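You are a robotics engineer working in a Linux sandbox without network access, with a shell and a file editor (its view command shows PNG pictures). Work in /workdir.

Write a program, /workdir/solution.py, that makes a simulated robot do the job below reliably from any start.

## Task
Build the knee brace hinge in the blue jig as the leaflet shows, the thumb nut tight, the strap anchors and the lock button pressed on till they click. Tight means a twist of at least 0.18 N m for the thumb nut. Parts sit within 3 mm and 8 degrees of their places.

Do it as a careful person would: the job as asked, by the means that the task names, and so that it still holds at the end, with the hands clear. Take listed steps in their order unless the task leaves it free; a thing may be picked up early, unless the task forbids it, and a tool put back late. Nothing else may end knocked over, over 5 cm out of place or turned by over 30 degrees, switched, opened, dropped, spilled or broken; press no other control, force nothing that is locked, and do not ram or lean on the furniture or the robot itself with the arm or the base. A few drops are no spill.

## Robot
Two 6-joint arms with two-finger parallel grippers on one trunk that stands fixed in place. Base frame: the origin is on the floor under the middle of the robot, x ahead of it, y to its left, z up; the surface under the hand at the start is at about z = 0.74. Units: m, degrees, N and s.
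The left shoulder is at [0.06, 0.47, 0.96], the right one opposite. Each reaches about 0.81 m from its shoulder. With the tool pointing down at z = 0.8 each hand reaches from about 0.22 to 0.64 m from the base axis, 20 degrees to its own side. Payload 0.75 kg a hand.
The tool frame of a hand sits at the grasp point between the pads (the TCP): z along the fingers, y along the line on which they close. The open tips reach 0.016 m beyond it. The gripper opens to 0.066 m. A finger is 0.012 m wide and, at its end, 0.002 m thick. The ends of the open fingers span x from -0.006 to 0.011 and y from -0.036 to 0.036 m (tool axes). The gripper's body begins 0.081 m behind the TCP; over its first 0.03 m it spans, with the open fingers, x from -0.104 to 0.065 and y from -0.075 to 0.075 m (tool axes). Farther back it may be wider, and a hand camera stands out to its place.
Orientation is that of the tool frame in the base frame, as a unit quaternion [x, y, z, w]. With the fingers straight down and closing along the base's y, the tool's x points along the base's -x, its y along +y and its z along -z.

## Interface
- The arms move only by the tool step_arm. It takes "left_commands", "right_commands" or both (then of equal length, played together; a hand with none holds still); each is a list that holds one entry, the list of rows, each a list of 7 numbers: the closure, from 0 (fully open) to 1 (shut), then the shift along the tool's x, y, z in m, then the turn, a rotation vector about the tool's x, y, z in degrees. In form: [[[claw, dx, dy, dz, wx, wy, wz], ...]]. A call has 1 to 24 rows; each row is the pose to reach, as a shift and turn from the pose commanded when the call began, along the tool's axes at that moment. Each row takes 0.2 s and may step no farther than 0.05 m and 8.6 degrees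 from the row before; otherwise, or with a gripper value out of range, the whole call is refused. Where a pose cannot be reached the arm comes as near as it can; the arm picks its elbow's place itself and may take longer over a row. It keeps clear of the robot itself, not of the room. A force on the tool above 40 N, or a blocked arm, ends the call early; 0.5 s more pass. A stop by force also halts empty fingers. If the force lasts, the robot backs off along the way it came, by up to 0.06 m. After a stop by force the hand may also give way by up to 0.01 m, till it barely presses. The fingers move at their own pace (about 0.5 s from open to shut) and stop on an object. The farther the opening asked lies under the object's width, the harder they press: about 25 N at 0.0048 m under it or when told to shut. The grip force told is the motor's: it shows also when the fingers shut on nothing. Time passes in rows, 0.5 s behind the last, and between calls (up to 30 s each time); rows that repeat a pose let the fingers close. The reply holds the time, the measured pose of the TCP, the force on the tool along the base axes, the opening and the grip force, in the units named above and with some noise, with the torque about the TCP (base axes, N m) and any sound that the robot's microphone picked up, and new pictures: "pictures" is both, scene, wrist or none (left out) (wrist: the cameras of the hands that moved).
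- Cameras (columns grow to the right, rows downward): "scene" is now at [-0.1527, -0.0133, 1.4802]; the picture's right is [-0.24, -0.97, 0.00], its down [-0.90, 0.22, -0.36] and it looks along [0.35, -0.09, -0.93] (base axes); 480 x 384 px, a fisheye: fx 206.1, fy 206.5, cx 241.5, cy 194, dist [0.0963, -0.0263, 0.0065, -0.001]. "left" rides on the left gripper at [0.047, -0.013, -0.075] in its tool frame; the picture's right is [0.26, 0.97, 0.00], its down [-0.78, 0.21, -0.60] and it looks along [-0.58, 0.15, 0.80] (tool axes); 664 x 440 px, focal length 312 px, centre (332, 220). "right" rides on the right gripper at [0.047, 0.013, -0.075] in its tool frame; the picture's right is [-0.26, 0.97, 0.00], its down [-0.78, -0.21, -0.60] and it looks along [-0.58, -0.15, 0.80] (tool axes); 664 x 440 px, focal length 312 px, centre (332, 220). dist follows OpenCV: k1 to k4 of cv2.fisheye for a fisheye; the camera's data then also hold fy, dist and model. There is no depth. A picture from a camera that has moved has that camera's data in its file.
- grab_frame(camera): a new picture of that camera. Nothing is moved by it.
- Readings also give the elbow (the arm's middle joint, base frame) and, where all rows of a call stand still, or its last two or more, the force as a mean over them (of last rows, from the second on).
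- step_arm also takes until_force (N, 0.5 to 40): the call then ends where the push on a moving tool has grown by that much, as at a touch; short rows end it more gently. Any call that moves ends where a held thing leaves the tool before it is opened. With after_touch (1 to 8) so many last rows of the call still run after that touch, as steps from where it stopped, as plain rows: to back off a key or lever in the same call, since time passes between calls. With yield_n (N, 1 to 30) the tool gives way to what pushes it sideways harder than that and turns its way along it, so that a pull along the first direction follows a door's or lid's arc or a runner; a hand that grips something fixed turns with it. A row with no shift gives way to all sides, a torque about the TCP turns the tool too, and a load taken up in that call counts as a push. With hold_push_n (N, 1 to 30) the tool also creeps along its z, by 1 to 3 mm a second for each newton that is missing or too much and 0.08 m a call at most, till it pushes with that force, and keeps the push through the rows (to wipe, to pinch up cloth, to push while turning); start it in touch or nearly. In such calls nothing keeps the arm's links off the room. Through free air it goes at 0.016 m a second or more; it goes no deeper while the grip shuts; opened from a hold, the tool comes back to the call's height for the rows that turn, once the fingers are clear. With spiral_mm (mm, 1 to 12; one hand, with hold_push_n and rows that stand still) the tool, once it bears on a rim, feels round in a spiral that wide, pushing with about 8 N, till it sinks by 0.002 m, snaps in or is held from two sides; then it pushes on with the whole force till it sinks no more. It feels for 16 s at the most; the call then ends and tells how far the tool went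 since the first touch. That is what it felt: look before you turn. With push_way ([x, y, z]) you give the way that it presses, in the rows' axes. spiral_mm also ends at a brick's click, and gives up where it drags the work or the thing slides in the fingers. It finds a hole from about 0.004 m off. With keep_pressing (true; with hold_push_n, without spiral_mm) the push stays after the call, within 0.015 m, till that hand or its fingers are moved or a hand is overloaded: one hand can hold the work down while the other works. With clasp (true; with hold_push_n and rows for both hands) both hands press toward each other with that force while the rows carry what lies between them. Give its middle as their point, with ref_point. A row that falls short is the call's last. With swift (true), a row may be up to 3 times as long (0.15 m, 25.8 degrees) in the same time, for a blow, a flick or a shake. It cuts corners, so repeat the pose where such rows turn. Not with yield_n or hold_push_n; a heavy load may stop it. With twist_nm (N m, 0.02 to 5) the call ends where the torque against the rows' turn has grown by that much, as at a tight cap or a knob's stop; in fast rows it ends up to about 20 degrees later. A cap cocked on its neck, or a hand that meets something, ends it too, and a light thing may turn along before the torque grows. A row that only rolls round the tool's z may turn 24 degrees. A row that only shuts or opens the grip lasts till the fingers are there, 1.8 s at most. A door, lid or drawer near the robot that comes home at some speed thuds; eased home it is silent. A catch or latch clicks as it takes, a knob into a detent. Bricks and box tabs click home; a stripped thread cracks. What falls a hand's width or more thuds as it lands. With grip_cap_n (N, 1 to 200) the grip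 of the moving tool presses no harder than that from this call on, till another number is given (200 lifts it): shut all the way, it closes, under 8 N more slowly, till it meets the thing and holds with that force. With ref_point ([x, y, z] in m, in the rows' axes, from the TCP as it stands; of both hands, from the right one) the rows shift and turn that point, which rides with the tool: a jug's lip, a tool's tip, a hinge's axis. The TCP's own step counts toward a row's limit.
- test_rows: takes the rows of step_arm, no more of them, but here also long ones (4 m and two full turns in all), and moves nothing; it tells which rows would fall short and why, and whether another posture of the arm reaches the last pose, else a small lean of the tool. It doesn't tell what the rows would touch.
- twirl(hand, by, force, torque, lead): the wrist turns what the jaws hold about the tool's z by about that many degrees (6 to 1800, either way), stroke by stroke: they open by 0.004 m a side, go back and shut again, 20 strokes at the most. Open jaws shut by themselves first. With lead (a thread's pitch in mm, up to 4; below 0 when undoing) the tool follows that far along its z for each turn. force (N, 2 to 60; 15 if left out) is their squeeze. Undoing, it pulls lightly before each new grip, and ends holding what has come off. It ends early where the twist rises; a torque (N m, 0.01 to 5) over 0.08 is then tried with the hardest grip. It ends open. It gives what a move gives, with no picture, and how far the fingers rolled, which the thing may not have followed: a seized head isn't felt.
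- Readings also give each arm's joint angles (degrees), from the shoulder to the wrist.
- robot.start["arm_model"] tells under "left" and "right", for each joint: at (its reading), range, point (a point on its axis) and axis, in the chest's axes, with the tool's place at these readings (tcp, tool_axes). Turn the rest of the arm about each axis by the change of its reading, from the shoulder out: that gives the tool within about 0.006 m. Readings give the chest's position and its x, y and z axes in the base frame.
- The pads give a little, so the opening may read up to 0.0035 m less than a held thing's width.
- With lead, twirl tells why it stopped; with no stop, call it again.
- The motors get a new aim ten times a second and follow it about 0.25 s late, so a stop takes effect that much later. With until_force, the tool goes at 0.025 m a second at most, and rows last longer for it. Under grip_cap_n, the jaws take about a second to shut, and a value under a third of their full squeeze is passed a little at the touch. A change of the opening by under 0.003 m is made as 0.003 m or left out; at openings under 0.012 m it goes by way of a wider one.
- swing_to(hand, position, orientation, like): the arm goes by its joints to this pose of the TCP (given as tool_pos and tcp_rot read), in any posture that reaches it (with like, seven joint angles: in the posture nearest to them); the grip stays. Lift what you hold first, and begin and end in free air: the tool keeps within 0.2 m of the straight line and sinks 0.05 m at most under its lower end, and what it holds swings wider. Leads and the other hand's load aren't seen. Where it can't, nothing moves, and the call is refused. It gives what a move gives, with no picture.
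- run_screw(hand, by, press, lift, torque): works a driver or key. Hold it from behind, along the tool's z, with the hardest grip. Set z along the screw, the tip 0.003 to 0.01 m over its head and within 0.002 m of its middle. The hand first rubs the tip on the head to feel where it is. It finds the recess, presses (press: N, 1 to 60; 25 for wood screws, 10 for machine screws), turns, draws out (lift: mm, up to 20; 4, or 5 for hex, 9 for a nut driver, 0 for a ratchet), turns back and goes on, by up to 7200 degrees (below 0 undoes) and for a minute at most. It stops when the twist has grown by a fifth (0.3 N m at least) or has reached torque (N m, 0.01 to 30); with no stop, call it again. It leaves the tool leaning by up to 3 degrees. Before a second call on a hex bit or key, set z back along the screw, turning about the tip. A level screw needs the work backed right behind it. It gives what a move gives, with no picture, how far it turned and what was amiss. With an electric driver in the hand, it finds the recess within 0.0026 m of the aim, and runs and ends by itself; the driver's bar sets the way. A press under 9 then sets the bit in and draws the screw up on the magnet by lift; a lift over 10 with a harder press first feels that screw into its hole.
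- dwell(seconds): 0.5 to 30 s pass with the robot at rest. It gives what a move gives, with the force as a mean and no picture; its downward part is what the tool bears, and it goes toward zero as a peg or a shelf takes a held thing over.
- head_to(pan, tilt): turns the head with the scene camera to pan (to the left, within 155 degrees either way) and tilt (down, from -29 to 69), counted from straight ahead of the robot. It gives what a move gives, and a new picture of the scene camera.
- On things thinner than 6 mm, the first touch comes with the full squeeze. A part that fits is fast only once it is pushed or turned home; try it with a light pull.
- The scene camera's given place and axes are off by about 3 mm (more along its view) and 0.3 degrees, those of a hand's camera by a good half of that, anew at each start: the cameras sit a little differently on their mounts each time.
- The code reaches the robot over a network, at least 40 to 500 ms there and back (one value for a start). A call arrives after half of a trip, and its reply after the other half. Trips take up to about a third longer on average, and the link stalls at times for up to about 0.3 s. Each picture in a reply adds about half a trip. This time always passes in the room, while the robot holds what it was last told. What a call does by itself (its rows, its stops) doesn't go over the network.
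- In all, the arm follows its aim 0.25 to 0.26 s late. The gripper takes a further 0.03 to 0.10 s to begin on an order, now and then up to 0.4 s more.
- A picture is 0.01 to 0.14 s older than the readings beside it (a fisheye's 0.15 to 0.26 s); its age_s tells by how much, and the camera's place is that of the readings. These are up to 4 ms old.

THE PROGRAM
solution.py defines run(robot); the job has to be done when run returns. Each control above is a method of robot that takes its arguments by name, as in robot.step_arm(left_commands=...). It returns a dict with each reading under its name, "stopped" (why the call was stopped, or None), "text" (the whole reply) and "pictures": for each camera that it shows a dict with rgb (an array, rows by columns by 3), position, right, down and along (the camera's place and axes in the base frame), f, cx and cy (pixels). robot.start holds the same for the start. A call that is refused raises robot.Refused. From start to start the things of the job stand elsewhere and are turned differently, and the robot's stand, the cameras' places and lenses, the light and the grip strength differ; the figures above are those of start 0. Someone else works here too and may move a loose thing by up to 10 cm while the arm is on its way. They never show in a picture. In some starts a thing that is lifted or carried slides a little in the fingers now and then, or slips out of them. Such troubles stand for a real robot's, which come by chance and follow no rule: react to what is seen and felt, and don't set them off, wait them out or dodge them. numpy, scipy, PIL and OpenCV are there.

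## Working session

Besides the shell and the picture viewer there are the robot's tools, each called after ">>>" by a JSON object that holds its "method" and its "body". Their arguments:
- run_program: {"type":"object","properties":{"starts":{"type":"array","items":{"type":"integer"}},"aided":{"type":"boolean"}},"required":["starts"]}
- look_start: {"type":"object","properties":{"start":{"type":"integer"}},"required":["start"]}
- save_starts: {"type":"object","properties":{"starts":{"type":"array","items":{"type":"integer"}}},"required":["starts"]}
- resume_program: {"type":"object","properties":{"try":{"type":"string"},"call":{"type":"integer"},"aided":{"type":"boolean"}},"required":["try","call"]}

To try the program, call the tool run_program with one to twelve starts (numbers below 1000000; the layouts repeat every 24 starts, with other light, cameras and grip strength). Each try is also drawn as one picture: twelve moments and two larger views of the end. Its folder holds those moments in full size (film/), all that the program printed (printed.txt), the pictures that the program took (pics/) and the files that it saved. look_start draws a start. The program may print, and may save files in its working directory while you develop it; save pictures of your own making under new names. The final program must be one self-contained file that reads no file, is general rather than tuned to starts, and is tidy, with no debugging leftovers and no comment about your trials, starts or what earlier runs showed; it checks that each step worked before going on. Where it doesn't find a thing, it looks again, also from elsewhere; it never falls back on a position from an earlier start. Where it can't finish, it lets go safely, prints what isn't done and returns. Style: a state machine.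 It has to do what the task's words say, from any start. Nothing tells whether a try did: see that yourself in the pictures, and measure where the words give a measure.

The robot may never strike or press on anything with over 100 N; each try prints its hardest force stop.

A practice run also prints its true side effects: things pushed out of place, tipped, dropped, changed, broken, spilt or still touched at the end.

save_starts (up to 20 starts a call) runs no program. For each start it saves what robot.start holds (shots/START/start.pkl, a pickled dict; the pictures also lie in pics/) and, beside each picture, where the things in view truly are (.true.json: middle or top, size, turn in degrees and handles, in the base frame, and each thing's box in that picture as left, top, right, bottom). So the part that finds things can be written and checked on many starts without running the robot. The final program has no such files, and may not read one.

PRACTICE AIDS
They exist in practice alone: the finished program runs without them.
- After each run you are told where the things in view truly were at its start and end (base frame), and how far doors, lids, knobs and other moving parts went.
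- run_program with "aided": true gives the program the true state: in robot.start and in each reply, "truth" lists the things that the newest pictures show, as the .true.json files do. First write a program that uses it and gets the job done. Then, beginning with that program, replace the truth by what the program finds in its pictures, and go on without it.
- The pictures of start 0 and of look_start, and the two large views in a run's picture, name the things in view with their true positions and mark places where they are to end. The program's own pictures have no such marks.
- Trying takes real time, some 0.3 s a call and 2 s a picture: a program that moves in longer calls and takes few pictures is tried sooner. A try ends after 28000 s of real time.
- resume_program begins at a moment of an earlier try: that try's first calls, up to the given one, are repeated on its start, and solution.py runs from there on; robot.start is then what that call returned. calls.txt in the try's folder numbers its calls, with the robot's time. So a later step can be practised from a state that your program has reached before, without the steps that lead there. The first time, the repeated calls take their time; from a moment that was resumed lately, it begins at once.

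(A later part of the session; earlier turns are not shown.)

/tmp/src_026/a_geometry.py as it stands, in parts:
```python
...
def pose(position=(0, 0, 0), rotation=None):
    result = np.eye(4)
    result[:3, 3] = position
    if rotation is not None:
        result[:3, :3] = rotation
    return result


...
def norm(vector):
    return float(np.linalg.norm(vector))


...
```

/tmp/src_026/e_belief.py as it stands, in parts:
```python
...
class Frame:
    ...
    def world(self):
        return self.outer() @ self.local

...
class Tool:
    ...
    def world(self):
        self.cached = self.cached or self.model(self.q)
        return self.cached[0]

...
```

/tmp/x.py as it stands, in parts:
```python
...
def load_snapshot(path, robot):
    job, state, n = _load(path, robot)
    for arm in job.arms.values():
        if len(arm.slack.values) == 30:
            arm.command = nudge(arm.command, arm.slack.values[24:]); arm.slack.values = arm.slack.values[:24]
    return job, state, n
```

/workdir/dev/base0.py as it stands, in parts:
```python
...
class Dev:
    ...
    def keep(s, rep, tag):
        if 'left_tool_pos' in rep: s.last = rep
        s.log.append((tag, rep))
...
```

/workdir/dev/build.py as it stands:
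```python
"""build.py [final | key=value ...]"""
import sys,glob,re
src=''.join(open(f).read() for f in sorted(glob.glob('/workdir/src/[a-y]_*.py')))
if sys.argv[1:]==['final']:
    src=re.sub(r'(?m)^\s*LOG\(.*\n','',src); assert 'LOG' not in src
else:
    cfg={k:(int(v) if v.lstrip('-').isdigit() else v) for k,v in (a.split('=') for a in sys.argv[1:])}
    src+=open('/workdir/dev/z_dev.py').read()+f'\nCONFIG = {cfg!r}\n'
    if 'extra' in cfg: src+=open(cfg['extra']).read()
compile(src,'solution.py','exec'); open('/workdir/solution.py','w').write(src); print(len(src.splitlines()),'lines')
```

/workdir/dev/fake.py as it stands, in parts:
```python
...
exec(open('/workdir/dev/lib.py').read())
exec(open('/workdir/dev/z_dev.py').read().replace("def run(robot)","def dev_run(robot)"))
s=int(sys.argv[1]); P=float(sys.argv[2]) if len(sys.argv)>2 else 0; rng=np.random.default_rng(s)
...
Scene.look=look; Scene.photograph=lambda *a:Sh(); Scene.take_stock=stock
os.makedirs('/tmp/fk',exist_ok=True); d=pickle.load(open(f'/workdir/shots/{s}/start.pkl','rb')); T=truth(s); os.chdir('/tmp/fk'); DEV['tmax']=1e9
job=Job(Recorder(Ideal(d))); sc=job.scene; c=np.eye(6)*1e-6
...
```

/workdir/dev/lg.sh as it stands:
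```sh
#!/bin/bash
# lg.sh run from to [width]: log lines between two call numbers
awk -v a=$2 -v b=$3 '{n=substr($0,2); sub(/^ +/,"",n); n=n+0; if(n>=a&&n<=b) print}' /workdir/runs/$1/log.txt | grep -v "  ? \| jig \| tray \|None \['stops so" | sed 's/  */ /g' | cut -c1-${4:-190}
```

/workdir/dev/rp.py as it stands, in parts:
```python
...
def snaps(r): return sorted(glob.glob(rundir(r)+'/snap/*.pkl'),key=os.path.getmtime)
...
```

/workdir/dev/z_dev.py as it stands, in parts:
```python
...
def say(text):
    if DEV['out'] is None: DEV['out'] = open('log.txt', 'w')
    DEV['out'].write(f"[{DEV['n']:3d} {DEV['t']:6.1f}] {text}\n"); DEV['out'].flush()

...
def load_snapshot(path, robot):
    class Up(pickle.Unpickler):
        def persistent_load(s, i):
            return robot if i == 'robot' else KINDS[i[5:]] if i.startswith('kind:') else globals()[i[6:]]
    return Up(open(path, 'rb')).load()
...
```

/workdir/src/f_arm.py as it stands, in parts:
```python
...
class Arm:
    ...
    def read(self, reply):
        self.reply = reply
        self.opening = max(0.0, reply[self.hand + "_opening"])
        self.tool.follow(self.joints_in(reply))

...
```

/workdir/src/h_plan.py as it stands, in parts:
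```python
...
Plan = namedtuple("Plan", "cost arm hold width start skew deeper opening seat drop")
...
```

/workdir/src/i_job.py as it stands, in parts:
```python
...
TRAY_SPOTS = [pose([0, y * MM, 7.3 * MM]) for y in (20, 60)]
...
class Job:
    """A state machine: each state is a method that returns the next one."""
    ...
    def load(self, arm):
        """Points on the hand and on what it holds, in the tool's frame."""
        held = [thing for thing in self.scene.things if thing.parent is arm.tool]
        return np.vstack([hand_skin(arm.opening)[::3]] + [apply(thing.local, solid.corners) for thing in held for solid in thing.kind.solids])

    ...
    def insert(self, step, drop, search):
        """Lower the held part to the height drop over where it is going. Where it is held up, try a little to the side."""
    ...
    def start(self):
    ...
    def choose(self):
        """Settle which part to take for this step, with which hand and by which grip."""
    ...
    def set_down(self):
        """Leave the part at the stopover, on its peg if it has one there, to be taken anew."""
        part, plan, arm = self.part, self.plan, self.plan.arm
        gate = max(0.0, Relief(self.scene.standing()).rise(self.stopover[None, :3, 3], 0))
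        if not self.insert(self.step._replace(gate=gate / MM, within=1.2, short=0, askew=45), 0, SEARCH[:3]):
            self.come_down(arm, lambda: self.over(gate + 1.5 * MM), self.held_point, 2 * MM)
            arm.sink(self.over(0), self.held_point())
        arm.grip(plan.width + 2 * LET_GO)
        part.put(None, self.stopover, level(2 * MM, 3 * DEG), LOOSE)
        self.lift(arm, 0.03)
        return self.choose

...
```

```bash
cd /workdir; python3 - <<'E'
s=open('dev/z_dev.py').read()
s=s.replace("""            return robot if i == 'robot' else""","""            if i == 'class:Plan': return lambda *a: Plan(*a) if len(a) == len(Plan._fields) else Plan(*a[:6], 0.0, *a[6:])
            return robot if i == 'robot' else""")
open('dev/z_dev.py','w').write(s)
E
python3 /tmp/t8.py washer & python3 /tmp/t8.py cuff > /tmp/o2.txt; wait; cat /tmp/o2.txt
```

```text
0 p0.95/53 c0.92/36 [0.1 0.1 0.2] p0.90/47 c0.87/36 [ 0.1 -0.   0.4] p0.95/55 c0.82/22 [-0.   0.1 -0.1]
1 p0.96/54 c0.95/36 [-0.  -0.1  0.2] p0.96/53 c0.83/33 [-0.  -0.   0.1] p0.96/53 c0.88/30 [ 0.1 -0.   0.3]
2 p0.95/54 c0.95/36 [0.  0.1 0. ] p0.93/45 c0.87/35 [ 0.1 -0.   0.2] p0.92/49 c0.82/28 [ 0.1 -0.   0.3]
3 p0.91/52 c0.94/38 [0.  0.  0.1] p0.90/45 c0.87/36 [0.  0.  0.2] p0.93/53 c0.90/34 [0.  0.  0.1]
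4 p0.96/54 c0.95/40 [-0.1  0.  -0.1] p0.94/46 c0.95/39 [ 0.  -0.   0.1] p0.95/53 c0.92/33 [ 0.  -0.   0.2]
5 p0.93/52 c0.93/35 [ 0.1 -0.1  0.3] p0.92/47 c0.91/36 [ 0.   0.1 -0.1] p0.93/52 c0.90/28 [0.  0.1 0. ]
6 p0.97/56 c0.93/36 [0.1 0.1 0. ] p0.92/46 c0.89/37 [0.1 0.1 0.2] p0.93/53 c0.95/35 [0.1 0.  0.3]
7 p0.97/56
8 p0.93/55 c0.94/39 [-0.  0. -0.] p0.93/47 c0.95/40 [-0.  -0.1  0.2] p0.93/52 c0.88/34 [ 0.  -0.   0.3]
9 p0.96/54 c0.93/35 [0.1 0.  0.2] p0.97/55 c0.89/37 [-0. -0. -0.] p0.94/54 p0.37/18
0 p0.98/158 c0.97/225 [ 0.4 -0.1 -0.3] p0.99/219 c0.99/203 [ 1.1 -0.8 -0.1] p0.98/128 c0.97/222 [ 0.6 -0.  -0.4] p0.99/198 c0.99/198 [ 0.6 -0.2 -0.3]
1 p0.99/164 c0.96/216 [ 0.5  0.3 -0.4] p0.99/218 c0.99/204 [ 1.   0.3 -0.2] p0.98/191 c0.97/185 [ 1.  -0.6 -0.4] p0.99/192 c0.96/187 [ 1.6  0.7 -0.3]
2 p0.98/194 c0.98/191 [ 0.8  0.  -0.4] p0.99/194 c0.99/198 [ 0.9 -0.1 -0.3] p0.98/188 c0.98/199 [ 1.8  0.4 -0.3] p0.99/184 c0.99/180 [ 0.5  0.3 -0.4]
3 p0.11/22 p0.85/137 c0.96/221 [ 0.3 -0.1 -0.3] p0.99/221 c0.99/193 [ 0.2 -0.7 -0.3] p0.99/144 c0.98/218 [ 0.6  0.9 -0.3] p0.99/195 c0.99/178 [ 1.6  0.9 -0.3]
4 p0.97/199 c0.99/200 [ 0.5  0.6 -0.4] p0.99/196 c0.99/205 [ 0.6  0.3 -0.3] p0.99/170 c0.96/204 [ 0.2  0.5 -0.4] p0.99/212 c0.98/167 [ 1.6  0.7 -0.3]
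5 p0.99/192 c0.99/191 [ 1.6 -0.7 -0.3] p0.99/193 p0.99/217 c0.98/201 [ 0.4  0.2 -0.3] p0.98/133 c0.97/220 [ 0.5  0.1 -0.4] p0.99/181 c0.99/163 [ 0.6  0.1 -0.3]
6 p0.99/187 c0.98/186 [ 0.6 -0.4 -0.4] p0.99/200 c0.99/209 [ 0.4  0.2 -0.5] p0.99/167 c0.97/192 [ 0.8 -0.5 -0.5] p0.99/199 c0.99/179 [ 1.4  0.6 -0.3]
7 p0.99/205 c0.99/209 [ 0.8 -0.3 -0.5] p0.99/221 c0.99/203 [ 0.2 -0.1 -0.3] p0.98/169 c0.98/197 [ 0.3  0.1 -0.4] p0.99/199 c0.99/195 [ 1.5  0.8 -0.3]
8 p0.98/178 c0.99/204 [ 0.7  0.5 -0.3] p0.99/218 c0.99/204 [ 0.6 -0.8 -0.2] p0.99/175 c0.99/203 [ 1.9  0.4 -0.3] p0.99/221 c0.99/197 [ 0.6 -0.2 -0.2]
9 p0.99/187 c0.99/188 [ 1.7 -0.4 -0.4] p0.99/221 c0.99/203 [ 0.7  0.2 -0.3] p0.99/169 c0.93/221 [ 0.2 -0.  -0.4] p0.99/227 c0.99/203 [ 1.5  0.6 -0.2]
```

```bash
cd /workdir; dev/lg.sh 026_start9 362 385 200; ls runs/026_start9/snap | tail -8; cat > /tmp/t9.py <<'E'
exec(open('/workdir/dev/rp.py').read().split("if __name__")[0])
os.chdir('/tmp/rp')
for f in snaps('026_start9')[-8:]:
    if 'choose' in f:
        job,st,n=load_snapshot(f,None); t0=time.time(); nxt=job.choose(); print(f,nxt.__name__,time.time()-t0,job.plan.cost,job.plan.deeper,job.plan.drop,job.plan.arm.hand,job.part.world()[:3,3])
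E
python3 /tmp/t9.py
```

```text
[364 477.8] left hub 0.90 n49 d [ 0.3 -0. 0.2 0.1 -0. 0.2] s 1 | seen [589.2 11.8 762.4] true [0.6, 0.01] foot 0.762 yaw -91.0 tilt 0
[364 477.8] left calf bar 0.82 n112 d [ 0.1 -0.2 -0.2 -0. 0.2 -0.2] s 1 | seen [589.4 11.4 778.1] true [0.591, -0.082] foot 0.778 yaw -90.0 tilt 0
[364 477.8] left washer 0.89 n25 d [-1. 0.9 0.2 1. 1.6 0.1] s 1 | seen [562. 30.2 835. ] true [0.568, 0.028] foot 0.833 yaw -43.0 tilt 3
[364 477.8] == set_down step 10 cpu 21 at 04:13:29
[366 483.4] left washer 0.67 n32 d [-0.1 0.5 0.2 0.8 0.3 -0.1] s 1 | seen [417.2 -32.8 789. ] true [0.42, -0.036] foot 0.788 yaw -90.0 tilt 1
[367 485.4] hover: miss [-2.6 -2.5 10.1] [-0.1 0. -0.1] F [-1. -2. 2.] open 24.8
[368 486.4] glide: miss [-1.9 -1.7 6. ] [-0. 0.1 -0. ] F [-2. -2. 2.] open 24.8
[369 487.3] glide: miss [-0.7 -0.9 3. ] [-0.1 0. -0.1] F [-2. -2. 1.] open 24.8
[370 488.1] glide: miss [ 0. -0.7 2.8] [ 0.1 0. -0. ] F [-3. -3. 3.] open 24.8
[371 488.9] glide: miss [1. 0.4 3.1] [ 0.1 -0.1 -0. ] F [-2. -2. 2.] open 24.8
[372 489.7] glide: miss [1.4 0.5 3.1] [-0. -0.3 -0. ] F [-3. -2. 3.] open 24.8
[373 490.6] sink 6.1: miss [2.1 1. 6. ] [ 0.1 -0.4 -0. ] F [-2. -1. 4.] open 24.8
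[374 491.6] sink 6.0: miss [2.4 1.1 6. ] [ 0.1 -0.4 -0. ] F [-2. -1. 4.] open 24.8
[376 494.8] == choose step 10 cpu 21 at 04:14:01
[376 494.8] plan washer left cost 7.6 tilt 39 drop 6.4 relay False width 26 skew 0
[376 494.8] == pick step 10 cpu 22 at 04:14:01
[378 497.3] left washer 0.42 n19 d [ -3. -10.3 0.1 0. 0. -0.1] s 23 | seen [413.6 -42.9 758. ] true [0.417, -0.058] foot 0.748 yaw 65.0 tilt 180
[378 497.3] == search step 10 cpu 22 at 04:14:05
[381 506.5] right washer 0.07 n2 d [ -1.8 -11.3 -0.1 0. -0. 0. ] s 25 | seen [414.8 -43.9 757.8] true [0.417, -0.058] foot 0.748 yaw 65.0 tilt 180
[381 506.5] + washer [ 0.415 -0.057 0.747] 1 d [ 0.2 0.1 -0.4 -0.2 0.2 -0.3] s 0 | seen [415.3 -57.2 747.1] true [0.417, -0.058] foot 0.748 yaw 65.0 tilt 180
[381 506.5] == choose step 10 cpu 22 at 04:14:15
[381 506.5] == search step 10 cpu 24 at 04:14:17
376_choose.pkl
376_pick.pkl
378_search.pkl
381_choose.pkl
381_search.pkl
422_give_up.pkl
422_withdraw.pkl
423_report.pkl
/workdir/runs/026_start9/snap/376_choose.pkl pick 0.16636896133422852 7.627137322784567 0.0 0.006418266096113511 left [ 0.4166 -0.0326  0.758 ]
/workdir/runs/026_start9/snap/381_choose.pkl pick 0.43406081199645996 26.09543611318507 0.0025 0.0008149439585503062 left [ 0.4151 -0.0574  0.7475]
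```

```bash
cd /workdir; python3 - <<'E'
import sys,pickle; sys.path.insert(0,'/workdir/dev'); from sub import *
sub('i_job','within=1.2, short=0, askew=45','within=1.2, askew=45')
P={s:pickle.load(open(f'shots/{s}/start.pkl','rb'))['left_tool_pos'] for s in range(20)}; print(P)
open('dev/x_force.py','w').write(f'''
FORCED = {{7: ({list(P[7])}, {{6: 'peg', 8: 'flat', 12: 'peg'}}), 9: ({list(P[9])}, {{7: 'peg', 10: 'flat', 11: 'peg'}})}}
_place = Job.place
def place(self):
    for at, todo in FORCED.values():
        if norm(np.subtract(self.robot.start['left_tool_pos'], at)) < 0.0006 and len(self.placed) in todo:
            how = todo.pop(len(self.placed)); say('FORCED ' + how)
            self.stopover = self.origin if how == 'peg' else pose((self.scene.tray.world() @ TRAY_SPOTS[0])[:3, 3], self.origin[:3, :3])
            return self.set_down
    return _place(self)
Job.place = place
''')
E
python3 dev/build.py extra=dev/x_force.py; rm -rf /tmp/src_027; cp -r src /tmp/src_027; for s in 11 14; do python3 dev/fake.py $s 0.02 2>&1 | tail -2; done
```

```text
{0: [0.3233, 0.1439, 1.0624], 1: [0.313, 0.1653, 1.0921], 2: [0.3528, 0.2249, 1.0737], 3: [0.3515, 0.2261, 1.0486], 4: [0.3874, 0.1554, 0.97], 5: [0.3666, 0.2015, 1.0418], 6: [0.3103, 0.1714, 1.0877], 7: [0.3582, 0.2156, 1.0399], 8: [0.4158, 0.2076, 0.9697], 9: [0.3049, 0.1802, 1.0873], 10: [0.3544, 0.2218, 1.0122], 11: [0.3568, 0.2177, 1.0455], 12: [0.3184, 0.1551, 1.0179], 13: [0.2666, 0.1151, 1.0807], 14: [0.3214, 0.1477, 1.0652], 15: [0.3547, 0.2215, 1.0745], 16: [0.3281, 0.1322, 1.0195], 17: [0.322, 0.1465, 1.037], 18: [0.2663, 0.1128, 1.0683], 19: [0.3459, 0.2348, 1.0096]}
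2117 lines
The hinge is built.
t 958.0999999999991 calls 535 upsets 9
The hinge is built.
t 942.0999999999988 calls 511 upsets 12
```

>>> {"method": "run_program", "body": {"starts": [10,11,12,13,14,15,16,17,18,19,7,9], "aided": true}}

```text
start 10: the program ran to its end; ended at 1385 s after 808 calls; force stops 0; side effects: none; picture: runs/027_start10/film.png
truly, at the start (base frame, m): round knee pad middle [0.67, 0.324, 0.745], turned -73.0 degrees; hinge hub middle [0.771, 0.316, 0.763], turned -122.0 degrees; nylon washer middle [0.452, -0.014, 0.759], turned -96.0 degrees; long thigh bar middle [0.469, 0.154, 0.764], turned -96.0 degrees; nylon washer middle [0.395, -0.009, 0.759], turned -96.0 degrees; short calf bar middle [0.415, 0.167, 0.76], turned -96.0 degrees; nylon washer middle [0.446, -0.074, 0.759], turned -96.0 degrees; angle plate middle [0.408, -0.191, 0.762], turned -96.0 degrees; green stop pin middle [0.389, -0.069, 0.765], turned -96.0 degrees; red stop pin middle [0.385, -0.111, 0.765], turned -96.0 degrees; padded cuff middle [0.422, 0.336, 0.753], turned -80.0 degrees; padded cuff middle [0.437, 0.431, 0.753], turned -81.0 degrees; padded cuff middle [0.43, -0.296, 0.753], turned -86.0 degrees; padded cuff middle [0.426, -0.423, 0.753], turned -91.0 degrees; thumb nut middle [0.698, -0.312, 0.752], turned -103.0 degrees; lock button middle [0.626, -0.276, 0.747], turned -105.0 degrees
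truly, at the end (base frame, m): round knee pad middle [0.592, 0.009, 0.757], turned -102.0 degrees; hinge hub middle [0.6, 0.011, 0.786], turned -92.0 degrees; nylon washer middle [0.592, 0.011, 0.777], turned -110.0 degrees; long thigh bar middle [0.592, 0.115, 0.778], turned -90.0 degrees; short calf bar middle [0.592, -0.082, 0.78], turned -90.0 degrees; angle plate middle [0.599, 0.011, 0.789], turned -91.0 degrees; padded cuff middle [0.592, 0.115, 0.772], turned 90.0 degrees; padded cuff middle [0.592, 0.205, 0.772], turned -90.0 degrees; padded cuff middle [0.593, -0.164, 0.779], turned -90.0 degrees; padded cuff middle [0.593, -0.084, 0.779], turned -90.0 degrees; thumb nut middle [0.592, 0.011, 0.805], turned -132.0 degrees; lock button middle [0.592, 0.066, 0.779], turned 90.0 degrees; strap anchor middle [0.592, 0.205, 0.779], turned -90.0 degrees; strap anchor middle [0.592, 0.115, 0.779], turned -90.0 degrees; strap anchor middle [0.593, -0.164, 0.786], turned -90.0 degrees; strap anchor middle [0.593, -0.084, 0.786], turned -90.0 degrees
The hinge is built.
placed 20 t 1384.9 calls 808 cpu 53

start 11: the program ran to its end; ended at 1491 s after 818 calls; force stops 0; side effects: none; picture: runs/027_start11/film.png
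truly, at the start (base frame, m): round knee pad middle [0.735, 0.374, 0.745], turned -111.0 degrees; hinge hub middle [0.739, 0.467, 0.763], turned -98.0 degrees; nylon washer middle [0.451, 0.013, 0.759], turned -92.0 degrees; long thigh bar middle [0.456, 0.182, 0.764], turned -92.0 degrees; nylon washer middle [0.394, 0.015, 0.759], turned -92.0 degrees; short calf bar middle [0.401, 0.192, 0.76], turned -92.0 degrees; nylon washer middle [0.449, -0.047, 0.759], turned -92.0 degrees; angle plate middle [0.419, -0.166, 0.762], turned -92.0 degrees; green stop pin middle [0.392, -0.046, 0.765], turned -92.0 degrees; red stop pin middle [0.39, -0.088, 0.765], turned -92.0 degrees; padded cuff middle [0.398, 0.37, 0.753], turned -94.0 degrees; padded cuff middle [0.452, 0.474, 0.753], turned -75.0 degrees; padded cuff middle [0.409, -0.279, 0.753], turned -92.0 degrees; padded cuff middle [0.431, -0.399, 0.753], turned -114.0 degrees; thumb nut middle [0.689, -0.209, 0.752], turned -66.0 degrees; strap anchor middle [0.561, 0.412, 0.747], turned -80.0 degrees
truly, at the end (base frame, m): long thigh bar middle [0.592, 0.164, 0.778], turned -90.0 degrees; short calf bar middle [0.592, -0.034, 0.78], turned -90.0 degrees; angle plate middle [0.6, 0.059, 0.789], turned -88.0 degrees; padded cuff middle [0.592, 0.254, 0.772], turned -90.0 degrees; padded cuff middle [0.593, 0.164, 0.772], turned -90.0 degrees; padded cuff middle [0.592, -0.115, 0.779], turned -90.0 degrees; padded cuff middle [0.593, -0.035, 0.779], turned 90.0 degrees; thumb nut middle [0.593, 0.06, 0.805], turned -72.0 degrees; lock button middle [0.592, 0.115, 0.779], turned 90.0 degrees; strap anchor middle [0.592, 0.254, 0.779], turned -90.0 degrees; strap anchor middle [0.593, 0.164, 0.779], turned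 -90.0 degrees; strap anchor middle [0.592, -0.115, 0.786], turned -91.0 degrees; strap anchor middle [0.593, -0.035, 0.786], turned -90.0 degrees; hinge parts board middle [0.424, 0.046, 0.752], turned -92.0 degrees
The hinge is built.
placed 20 t 1491.2 calls 818 cpu 52

start 12: the program ran to its end; ended at 1316 s after 791 calls; force stops 0; side effects: none; picture: runs/027_start12/film.png
truly, at the start (base frame, m): round knee pad middle [0.745, 0.321, 0.745], turned -94.0 degrees; hinge hub middle [0.717, 0.416, 0.763], turned -81.0 degrees; long thigh bar middle [0.459, 0.162, 0.764], turned -91.0 degrees; nylon washer middle [0.399, -0.006, 0.759], turned -91.0 degrees; short calf bar middle [0.404, 0.171, 0.76], turned -91.0 degrees; nylon washer middle [0.455, -0.067, 0.759], turned -91.0 degrees; angle plate middle [0.427, -0.186, 0.762], turned -91.0 degrees; green stop pin middle [0.398, -0.067, 0.765], turned -91.0 degrees; red stop pin middle [0.397, -0.109, 0.765], turned -91.0 degrees; padded cuff middle [0.444, 0.333, 0.753], turned -97.0 degrees; padded cuff middle [0.458, 0.466, 0.753], turned -88.0 degrees; padded cuff middle [0.407, -0.299, 0.753], turned -101.0 degrees; padded cuff middle [0.446, -0.421, 0.753], turned -79.0 degrees; thumb nut middle [0.67, -0.244, 0.752], turned -128.0 degrees; lock button middle [0.577, -0.337, 0.747], turned -63.0 degrees; strap anchor middle [0.577, 0.362, 0.747], turned -95.0 degrees
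truly, at the end (base frame, m): round knee pad middle [0.592, 0.009, 0.757], turned -113.0 degrees; hinge hub middle [0.6, 0.01, 0.786], turned -92.0 degrees; nylon washer middle [0.592, 0.01, 0.777], turned -108.0 degrees; long thigh bar middle [0.592, 0.114, 0.778], turned -90.0 degrees; short calf bar middle [0.592, -0.083, 0.78], turned -90.0 degrees; angle plate middle [0.599, 0.01, 0.789], turned -91.0 degrees; padded cuff middle [0.592, 0.204, 0.772], turned -90.0 degrees; padded cuff middle [0.592, 0.114, 0.772], turned -90.0 degrees; padded cuff middle [0.593, -0.085, 0.779], turned -90.0 degrees; padded cuff middle [0.592, -0.165, 0.779], turned -90.0 degrees; thumb nut middle [0.592, 0.01, 0.805], turned -164.0 degrees; lock button middle [0.592, 0.065, 0.779], turned 89.0 degrees; strap anchor middle [0.592, 0.114, 0.779], turned -90.0 degrees; strap anchor middle [0.592, 0.204, 0.779], turned -90.0 degrees; strap anchor middle [0.593, -0.085, 0.786], turned -89.0 degrees; strap anchor middle [0.592, -0.165, 0.786], turned -89.0 degrees
The hinge is built.
placed 20 t 1315.8 calls 791 cpu 48

start 13: the program ran to its end; ended at 1363 s after 854 calls; force stops 0; side effects: none; picture: runs/027_start13/film.png
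truly, at the start (base frame, m): round knee pad middle [0.659, 0.303, 0.745], turned -107.0 degrees; hinge hub middle [0.751, 0.342, 0.763], turned -86.0 degrees; nylon washer middle [0.453, -0.011, 0.759], turned -93.0 degrees; long thigh bar middle [0.462, 0.157, 0.764], turned -93.0 degrees; nylon washer middle [0.396, -0.008, 0.759], turned -93.0 degrees; short calf bar middle [0.407, 0.168, 0.76], turned -93.0 degrees; nylon washer middle [0.449, -0.071, 0.759], turned -93.0 degrees; angle plate middle [0.417, -0.19, 0.762], turned -93.0 degrees; green stop pin middle [0.392, -0.069, 0.765], turned -93.0 degrees; red stop pin middle [0.39, -0.111, 0.765], turned -93.0 degrees; padded cuff middle [0.414, 0.335, 0.753], turned -75.0 degrees; padded cuff middle [0.429, 0.439, 0.753], turned -90.0 degrees; padded cuff middle [0.418, -0.292, 0.753], turned -85.0 degrees; padded cuff middle [0.444, -0.428, 0.753], turned -104.0 degrees; thumb nut middle [0.673, -0.281, 0.752], turned -79.0 degrees; lock button middle [0.576, -0.398, 0.747], turned -112.0 degrees
truly, at the end (base frame, m): round knee pad middle [0.592, 0.01, 0.757], turned -77.0 degrees; hinge hub middle [0.6, 0.01, 0.786], turned -91.0 degrees; nylon washer middle [0.593, 0.01, 0.777], turned -60.0 degrees; long thigh bar middle [0.592, 0.114, 0.778], turned -90.0 degrees; short calf bar middle [0.593, -0.083, 0.78], turned -90.0 degrees; angle plate middle [0.6, 0.009, 0.789], turned -90.0 degrees; padded cuff middle [0.592, 0.115, 0.772], turned -90.0 degrees; padded cuff middle [0.593, 0.205, 0.772], turned -90.0 degrees; padded cuff middle [0.593, -0.085, 0.779], turned -90.0 degrees; padded cuff middle [0.593, -0.165, 0.779], turned -90.0 degrees; thumb nut middle [0.593, 0.01, 0.805], turned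 -80.0 degrees; lock button middle [0.593, 0.065, 0.779], turned 90.0 degrees; strap anchor middle [0.593, 0.205, 0.779], turned -90.0 degrees; strap anchor middle [0.592, 0.115, 0.779], turned -89.0 degrees; strap anchor middle [0.593, -0.165, 0.786], turned -89.0 degrees; strap anchor middle [0.593, -0.085, 0.786], turned -88.0 degrees
The hinge is built.
placed 20 t 1363.3 calls 854 cpu 54

start 14: the program ran to its end; ended at 613 s after 329 calls; force stops 0; side effects: none; picture: runs/027_start14/film.png
truly, at the start (base frame, m): round knee pad middle [0.688, 0.297, 0.745], turned -89.0 degrees; hinge hub middle [0.77, 0.399, 0.763], turned -76.0 degrees; nylon washer middle [0.455, -0.014, 0.759], turned -95.0 degrees; long thigh bar middle [0.47, 0.154, 0.764], turned -95.0 degrees; nylon washer middle [0.398, -0.009, 0.759], turned -95.0 degrees; short calf bar middle [0.416, 0.167, 0.76], turned -95.0 degrees; nylon washer middle [0.449, -0.074, 0.759], turned -95.0 degrees; angle plate middle [0.412, -0.191, 0.762], turned -95.0 degrees; green stop pin middle [0.392, -0.069, 0.765], turned -95.0 degrees; red stop pin middle [0.388, -0.111, 0.765], turned -95.0 degrees; padded cuff middle [0.449, 0.331, 0.753], turned -94.0 degrees; padded cuff middle [0.421, 0.444, 0.753], turned -87.0 degrees; padded cuff middle [0.43, -0.308, 0.753], turned -79.0 degrees; padded cuff middle [0.439, -0.41, 0.753], turned -105.0 degrees; thumb nut middle [0.638, -0.274, 0.752], turned -118.0 degrees; lock button middle [0.706, -0.348, 0.747], turned -78.0 degrees
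truly, at the end (base frame, m): round knee pad middle [0.591, 0.009, 0.757], turned -119.0 degrees; hinge hub middle [0.599, 0.011, 0.785], turned -91.0 degrees; nylon washer middle [0.592, 0.011, 0.777], turned -107.0 degrees; long thigh bar middle [0.591, 0.115, 0.778], turned -90.0 degrees; short calf bar middle [0.514, 0.077, 0.742], turned -87.0 degrees; angle plate middle [0.412, -0.191, 0.762], turned -95.0 degrees; padded cuff middle [0.591, 0.115, 0.772], turned -90.0 degrees; padded cuff middle [0.591, 0.205, 0.772], turned -90.0 degrees; padded cuff middle [0.591, -0.086, 0.779], turned -90.0 degrees; padded cuff middle [0.591, -0.165, 0.779], turned -90.0 degrees; thumb nut middle [0.638, -0.274, 0.752], turned -118.0 degrees; lock button middle [0.706, -0.348, 0.747], turned -78.0 degrees; strap anchor middle [0.582, 0.325, 0.747], turned -97.0 degrees; strap anchor middle [0.639, 0.461, 0.747], turned -77.0 degrees; strap anchor middle [0.555, -0.338, 0.747], turned -101.0 degrees; strap anchor middle [0.552, -0.393, 0.747], turned -73.0 degrees
Not done: calf bar, washer, plate, green pin, red pin, nut, button, anchor, anchor, anchor, anchor
placed 9 t 612.9 calls 329 cpu 63

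start 15: the program ran to its end; ended at 1574 s after 851 calls; force stops 0; side effects: none; picture: runs/027_start15/film.png
truly, at the start (base frame, m): round knee pad middle [0.738, 0.334, 0.745], turned -65.0 degrees; hinge hub middle [0.783, 0.425, 0.763], turned -91.0 degrees; nylon washer middle [0.47, -0.01, 0.759], turned -86.0 degrees; long thigh bar middle [0.458, 0.159, 0.764], turned -86.0 degrees; nylon washer middle [0.413, -0.014, 0.759], turned -86.0 degrees; short calf bar middle [0.403, 0.163, 0.76], turned -86.0 degrees; nylon washer middle [0.474, -0.07, 0.759], turned -86.0 degrees; angle plate middle [0.456, -0.191, 0.762], turned -86.0 degrees; green stop pin middle [0.417, -0.075, 0.765], turned -86.0 degrees; red stop pin middle [0.42, -0.116, 0.765], turned -86.0 degrees; padded cuff middle [0.445, 0.328, 0.753], turned -85.0 degrees; padded cuff middle [0.422, 0.465, 0.753], turned -128.0 degrees; padded cuff middle [0.455, -0.302, 0.753], turned -79.0 degrees; padded cuff middle [0.418, -0.396, 0.753], turned -89.0 degrees; thumb nut middle [0.69, -0.292, 0.752], turned -120.0 degrees; lock button middle [0.75, -0.4, 0.747], turned -116.0 degrees
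truly, at the end (base frame, m): round knee pad middle [0.592, 0.01, 0.757], turned -89.0 degrees; hinge hub middle [0.6, 0.01, 0.786], turned -92.0 degrees; nylon washer middle [0.592, 0.01, 0.777], turned -52.0 degrees; long thigh bar middle [0.592, 0.114, 0.778], turned -90.0 degrees; short calf bar middle [0.592, -0.082, 0.78], turned -90.0 degrees; angle plate middle [0.599, 0.01, 0.789], turned -91.0 degrees; padded cuff middle [0.593, 0.115, 0.772], turned -90.0 degrees; padded cuff middle [0.592, 0.204, 0.772], turned -90.0 degrees; padded cuff middle [0.593, -0.085, 0.779], turned -90.0 degrees; padded cuff middle [0.593, -0.165, 0.779], turned -90.0 degrees; thumb nut middle [0.592, 0.01, 0.805], turned -169.0 degrees; lock button middle [0.592, 0.065, 0.779], turned 89.0 degrees; strap anchor middle [0.592, 0.204, 0.779], turned -90.0 degrees; strap anchor middle [0.593, 0.115, 0.779], turned -90.0 degrees; strap anchor middle [0.593, -0.085, 0.786], turned -90.0 degrees; strap anchor middle [0.593, -0.165, 0.786], turned -91.0 degrees
The hinge is built.
placed 20 t 1574.1 calls 851 cpu 58

start 16: the program ran to its end; ended at 1259 s after 820 calls; force stops 0; side effects: none; picture: runs/027_start16/film.png
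truly, at the start (base frame, m): round knee pad middle [0.71, 0.301, 0.745], turned -98.0 degrees; hinge hub middle [0.671, 0.421, 0.763], turned -87.0 degrees; nylon washer middle [0.464, -0.021, 0.759], turned -91.0 degrees; long thigh bar middle [0.467, 0.148, 0.764], turned -91.0 degrees; nylon washer middle [0.407, -0.02, 0.759], turned -91.0 degrees; short calf bar middle [0.413, 0.157, 0.76], turned -91.0 degrees; nylon washer middle [0.463, -0.081, 0.759], turned -91.0 degrees; angle plate middle [0.435, -0.201, 0.762], turned -91.0 degrees; green stop pin middle [0.406, -0.081, 0.765], turned -91.0 degrees; red stop pin middle [0.405, -0.123, 0.765], turned -91.0 degrees; padded cuff middle [0.405, 0.312, 0.753], turned -92.0 degrees; padded cuff middle [0.416, 0.454, 0.753], turned -93.0 degrees; padded cuff middle [0.403, -0.305, 0.753], turned -84.0 degrees; padded cuff middle [0.447, -0.453, 0.753], turned -93.0 degrees; thumb nut middle [0.696, -0.204, 0.752], turned -120.0 degrees; lock button middle [0.673, -0.313, 0.747], turned -122.0 degrees
truly, at the end (base frame, m): round knee pad middle [0.592, 0.011, 0.757], turned -50.0 degrees; hinge hub middle [0.601, 0.01, 0.786], turned -91.0 degrees; nylon washer middle [0.592, 0.01, 0.777], turned -64.0 degrees; long thigh bar middle [0.592, 0.114, 0.778], turned -90.0 degrees; short calf bar middle [0.592, -0.083, 0.78], turned -90.0 degrees; angle plate middle [0.6, 0.01, 0.789], turned -91.0 degrees; padded cuff middle [0.592, 0.115, 0.772], turned 90.0 degrees; padded cuff middle [0.593, 0.204, 0.772], turned -90.0 degrees; padded cuff middle [0.592, -0.165, 0.779], turned -90.0 degrees; padded cuff middle [0.593, -0.084, 0.779], turned -90.0 degrees; thumb nut middle [0.593, 0.01, 0.805], turned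 -145.0 degrees; lock button middle [0.592, 0.065, 0.779], turned 92.0 degrees; strap anchor middle [0.592, 0.115, 0.779], turned -90.0 degrees; strap anchor middle [0.593, 0.204, 0.779], turned -90.0 degrees; strap anchor middle [0.593, -0.084, 0.786], turned -89.0 degrees; strap anchor middle [0.592, -0.165, 0.786], turned -89.0 degrees
The hinge is built.
placed 20 t 1259.2 calls 820 cpu 51

start 17: the program ran to its end; ended at 290 s after 165 calls; force stops 0; side effects: none; picture: runs/027_start17/film.png
truly, at the start (base frame, m): round knee pad middle [0.732, 0.315, 0.745], turned -97.0 degrees; hinge hub middle [0.72, 0.455, 0.763], turned -77.0 degrees; long thigh bar middle [0.481, 0.165, 0.764], turned -90.0 degrees; nylon washer middle [0.424, -0.004, 0.759], turned -90.0 degrees; short calf bar middle [0.426, 0.173, 0.76], turned -90.0 degrees; nylon washer middle [0.482, -0.064, 0.759], turned -90.0 degrees; angle plate middle [0.457, -0.184, 0.762], turned -90.0 degrees; green stop pin middle [0.425, -0.065, 0.765], turned -90.0 degrees; red stop pin middle [0.425, -0.107, 0.765], turned -90.0 degrees; padded cuff middle [0.413, 0.342, 0.753], turned -83.0 degrees; padded cuff middle [0.403, 0.456, 0.753], turned -88.0 degrees; padded cuff middle [0.408, -0.293, 0.753], turned -106.0 degrees; padded cuff middle [0.455, -0.406, 0.753], turned -91.0 degrees; thumb nut middle [0.693, -0.294, 0.752], turned -105.0 degrees; lock button middle [0.693, -0.376, 0.747], turned -118.0 degrees; strap anchor middle [0.577, 0.322, 0.747], turned -84.0 degrees
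truly, at the end (base frame, m): round knee pad middle [0.799, 0.337, 0.745], turned -97.0 degrees; hinge hub middle [0.72, 0.455, 0.763], turned -77.0 degrees; nylon washer middle [0.481, -0.004, 0.759], turned -90.0 degrees; long thigh bar middle [0.481, 0.165, 0.764], turned -90.0 degrees; short calf bar middle [0.426, 0.173, 0.76], turned -90.0 degrees; nylon washer middle [0.482, -0.064, 0.759], turned -90.0 degrees; angle plate middle [0.457, -0.184, 0.762], turned -90.0 degrees; padded cuff middle [0.591, 0.116, 0.772], turned 90.0 degrees; padded cuff middle [0.591, 0.205, 0.772], turned -90.0 degrees; padded cuff middle [0.591, -0.086, 0.779], turned -90.0 degrees; padded cuff middle [0.591, -0.165, 0.779], turned -90.0 degrees; thumb nut middle [0.693, -0.294, 0.752], turned -105.0 degrees; lock button middle [0.693, -0.376, 0.747], turned -118.0 degrees; strap anchor middle [0.577, 0.322, 0.747], turned -84.0 degrees; strap anchor middle [0.628, 0.398, 0.747], turned -77.0 degrees; strap anchor middle [0.589, -0.311, 0.747], turned -55.0 degrees
Not done: pad, hub, washer, thigh bar, washer, calf bar, washer, plate, green pin, red pin, nut, button, anchor, anchor, anchor, anchor
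placed 4 t 289.7 calls 165 cpu 21

start 18: the program ran to its end; ended at 1279 s after 839 calls; force stops 0; side effects: none; picture: runs/027_start18/film.png
truly, at the start (base frame, m): round knee pad middle [0.667, 0.329, 0.745], turned -90.0 degrees; hinge hub middle [0.694, 0.446, 0.763], turned -68.0 degrees; nylon washer middle [0.482, -0.013, 0.759], turned -90.0 degrees; long thigh bar middle [0.483, 0.156, 0.764], turned -90.0 degrees; nylon washer middle [0.425, -0.013, 0.759], turned -90.0 degrees; short calf bar middle [0.428, 0.164, 0.76], turned -90.0 degrees; nylon washer middle [0.482, -0.073, 0.759], turned -90.0 degrees; angle plate middle [0.456, -0.193, 0.762], turned -90.0 degrees; green stop pin middle [0.425, -0.074, 0.765], turned -90.0 degrees; red stop pin middle [0.425, -0.116, 0.765], turned -90.0 degrees; padded cuff middle [0.407, 0.341, 0.753], turned -84.0 degrees; padded cuff middle [0.433, 0.469, 0.753], turned -104.0 degrees; padded cuff middle [0.445, -0.316, 0.753], turned -83.0 degrees; padded cuff middle [0.455, -0.441, 0.753], turned -83.0 degrees; thumb nut middle [0.773, -0.303, 0.752], turned -104.0 degrees; lock button middle [0.628, -0.323, 0.747], turned -104.0 degrees
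truly, at the end (base frame, m): round knee pad middle [0.592, 0.01, 0.757], turned -48.0 degrees; hinge hub middle [0.6, 0.01, 0.786], turned -92.0 degrees; nylon washer middle [0.592, 0.01, 0.777], turned -106.0 degrees; long thigh bar middle [0.592, 0.114, 0.778], turned -90.0 degrees; short calf bar middle [0.592, -0.083, 0.78], turned -90.0 degrees; angle plate middle [0.599, 0.01, 0.789], turned -92.0 degrees; padded cuff middle [0.592, 0.115, 0.772], turned 90.0 degrees; padded cuff middle [0.592, 0.205, 0.772], turned -90.0 degrees; padded cuff middle [0.593, -0.165, 0.779], turned -90.0 degrees; padded cuff middle [0.593, -0.084, 0.779], turned -90.0 degrees; thumb nut middle [0.592, 0.011, 0.805], turned -107.0 degrees; lock button middle [0.592, 0.065, 0.779], turned 91.0 degrees; strap anchor middle [0.592, 0.115, 0.779], turned -90.0 degrees; strap anchor middle [0.592, 0.205, 0.779], turned -89.0 degrees; strap anchor middle [0.593, -0.084, 0.786], turned -90.0 degrees; strap anchor middle [0.593, -0.165, 0.786], turned -90.0 degrees
The hinge is built.
placed 20 t 1279.2 calls 839 cpu 49

start 19: the program ran to its end; ended at 1347 s after 843 calls; force stops 0; side effects: none; picture: runs/027_start19/film.png
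truly, at the start (base frame, m): round knee pad middle [0.692, 0.334, 0.745], turned -64.0 degrees; hinge hub middle [0.789, 0.343, 0.763], turned -105.0 degrees; nylon washer middle [0.475, -0.024, 0.759], turned -87.0 degrees; long thigh bar middle [0.468, 0.145, 0.764], turned -87.0 degrees; nylon washer middle [0.418, -0.026, 0.759], turned -87.0 degrees; short calf bar middle [0.412, 0.15, 0.76], turned -87.0 degrees; nylon washer middle [0.478, -0.084, 0.759], turned -87.0 degrees; angle plate middle [0.458, -0.205, 0.762], turned -87.0 degrees; green stop pin middle [0.421, -0.087, 0.765], turned -87.0 degrees; red stop pin middle [0.423, -0.129, 0.765], turned -87.0 degrees; padded cuff middle [0.413, 0.31, 0.753], turned -91.0 degrees; padded cuff middle [0.422, 0.4, 0.753], turned -64.0 degrees; padded cuff middle [0.441, -0.312, 0.753], turned -96.0 degrees; padded cuff middle [0.458, -0.415, 0.753], turned -86.0 degrees; thumb nut middle [0.564, -0.248, 0.752], turned -98.0 degrees; lock button middle [0.639, -0.398, 0.747], turned -57.0 degrees
truly, at the end (base frame, m): round knee pad middle [0.592, 0.009, 0.757], turned -108.0 degrees; hinge hub middle [0.6, 0.011, 0.786], turned -92.0 degrees; nylon washer middle [0.592, 0.011, 0.777], turned -93.0 degrees; long thigh bar middle [0.592, 0.115, 0.778], turned -90.0 degrees; short calf bar middle [0.592, -0.082, 0.78], turned -90.0 degrees; angle plate middle [0.599, 0.011, 0.789], turned -92.0 degrees; padded cuff middle [0.592, 0.205, 0.772], turned -91.0 degrees; padded cuff middle [0.592, 0.115, 0.772], turned -90.0 degrees; padded cuff middle [0.593, -0.084, 0.779], turned 90.0 degrees; padded cuff middle [0.593, -0.164, 0.779], turned -90.0 degrees; thumb nut middle [0.592, 0.011, 0.805],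 turned 159.0 degrees; lock button middle [0.592, 0.066, 0.779], turned 90.0 degrees; strap anchor middle [0.592, 0.205, 0.779], turned -90.0 degrees; strap anchor middle [0.592, 0.115, 0.779], turned -91.0 degrees; strap anchor middle [0.593, -0.084, 0.786], turned -90.0 degrees; strap anchor middle [0.593, -0.164, 0.786], turned -90.0 degrees
The hinge is built.
placed 20 t 1346.6 calls 843 cpu 54

start 7: the program ran to its end; ended at 1432 s after 1007 calls; force stops 0; side effects: none; picture: runs/027_start7/film.png
truly, at the start (base frame, m): round knee pad middle [0.653, 0.318, 0.745], turned -81.0 degrees; hinge hub middle [0.785, 0.383, 0.763], turned -62.0 degrees; nylon washer middle [0.435, -0.029, 0.759], turned -89.0 degrees; long thigh bar middle [0.431, 0.14, 0.764], turned -89.0 degrees; nylon washer middle [0.378, -0.03, 0.759], turned -89.0 degrees; short calf bar middle [0.376, 0.147, 0.76], turned -89.0 degrees; nylon washer middle [0.436, -0.089, 0.759], turned -89.0 degrees; angle plate middle [0.413, -0.209, 0.762], turned -89.0 degrees; green stop pin middle [0.379, -0.091, 0.765], turned -89.0 degrees; red stop pin middle [0.38, -0.133, 0.765], turned -89.0 degrees; padded cuff middle [0.433, 0.318, 0.753], turned -89.0 degrees; padded cuff middle [0.456, 0.393, 0.753], turned -84.0 degrees; padded cuff middle [0.398, -0.326, 0.753], turned -82.0 degrees; padded cuff middle [0.445, -0.442, 0.753], turned -90.0 degrees; thumb nut middle [0.764, -0.292, 0.752], turned -62.0 degrees; lock button middle [0.698, -0.433, 0.747], turned -58.0 degrees
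truly, at the end (base frame, m): round knee pad middle [0.592, 0.009, 0.757], turned -14.0 degrees; hinge hub middle [0.6, 0.01, 0.786], turned -91.0 degrees; long thigh bar middle [0.591, 0.114, 0.778], turned -89.0 degrees; nylon washer middle [0.592, 0.01, 0.777], turned -32.0 degrees; short calf bar middle [0.592, -0.083, 0.78], turned -90.0 degrees; angle plate middle [0.6, 0.01, 0.789], turned -91.0 degrees; padded cuff middle [0.591, 0.205, 0.772], turned -90.0 degrees; padded cuff middle [0.592, 0.115, 0.772], turned 90.0 degrees; padded cuff middle [0.592, -0.164, 0.779], turned -90.0 degrees; padded cuff middle [0.593, -0.084, 0.779], turned -90.0 degrees; thumb nut middle [0.593, 0.01, 0.805], turned -94.0 degrees; lock button middle [0.592, 0.065, 0.779], turned 88.0 degrees; strap anchor middle [0.592, 0.115, 0.779], turned -89.0 degrees; strap anchor middle [0.591, 0.205, 0.779], turned -89.0 degrees; strap anchor middle [0.593, -0.084, 0.786], turned -90.0 degrees; strap anchor middle [0.592, -0.164, 0.786], turned -90.0 degrees
The hinge is built.
placed 20 t 1432.3 calls 1007 cpu 60

start 9: the program ran to its end; ended at 1422 s after 1008 calls; force stops 0; side effects: none; picture: runs/027_start9/film.png
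truly, at the start (base frame, m): round knee pad middle [0.715, 0.298, 0.745], turned -75.0 degrees; hinge hub middle [0.738, 0.427, 0.763], turned -95.0 degrees; nylon washer middle [0.476, -0.032, 0.759], turned -89.0 degrees; long thigh bar middle [0.474, 0.137, 0.764], turned -89.0 degrees; nylon washer middle [0.419, -0.033, 0.759], turned -89.0 degrees; short calf bar middle [0.419, 0.144, 0.76], turned -89.0 degrees; nylon washer middle [0.477, -0.092, 0.759], turned -89.0 degrees; angle plate middle [0.453, -0.213, 0.762], turned -89.0 degrees; green stop pin middle [0.42, -0.094, 0.765], turned -89.0 degrees; red stop pin middle [0.421, -0.136, 0.765], turned -89.0 degrees; padded cuff middle [0.435, 0.318, 0.753], turned -83.0 degrees; padded cuff middle [0.433, 0.448, 0.753], turned -79.0 degrees; padded cuff middle [0.457, -0.317, 0.753], turned -75.0 degrees; padded cuff middle [0.43, -0.427, 0.753], turned -70.0 degrees; thumb nut middle [0.743, -0.287, 0.752], turned -114.0 degrees; lock button middle [0.712, -0.402, 0.747], turned -96.0 degrees
truly, at the end (base frame, m): round knee pad middle [0.592, 0.01, 0.757], turned -28.0 degrees; hinge hub middle [0.6, 0.011, 0.786], turned -92.0 degrees; nylon washer middle [0.592, 0.011, 0.777], turned -51.0 degrees; long thigh bar middle [0.591, 0.114, 0.778], turned -90.0 degrees; short calf bar middle [0.592, -0.082, 0.78], turned -90.0 degrees; angle plate middle [0.6, 0.011, 0.789], turned -92.0 degrees; padded cuff middle [0.592, 0.115, 0.772], turned -90.0 degrees; padded cuff middle [0.592, 0.205, 0.772], turned -90.0 degrees; padded cuff middle [0.593, -0.084, 0.779], turned -90.0 degrees; padded cuff middle [0.593, -0.164, 0.779], turned -90.0 degrees; thumb nut middle [0.592, 0.011, 0.805], turned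 -129.0 degrees; lock button middle [0.592, 0.065, 0.779], turned 91.0 degrees; strap anchor middle [0.592, 0.205, 0.779], turned -89.0 degrees; strap anchor middle [0.592, 0.115, 0.779], turned -90.0 degrees; strap anchor middle [0.593, -0.084, 0.786], turned -90.0 degrees; strap anchor middle [0.593, -0.164, 0.786], turned -90.0 degrees
The hinge is built.
placed 20 t 1422.4 calls 1008 cpu 59
```

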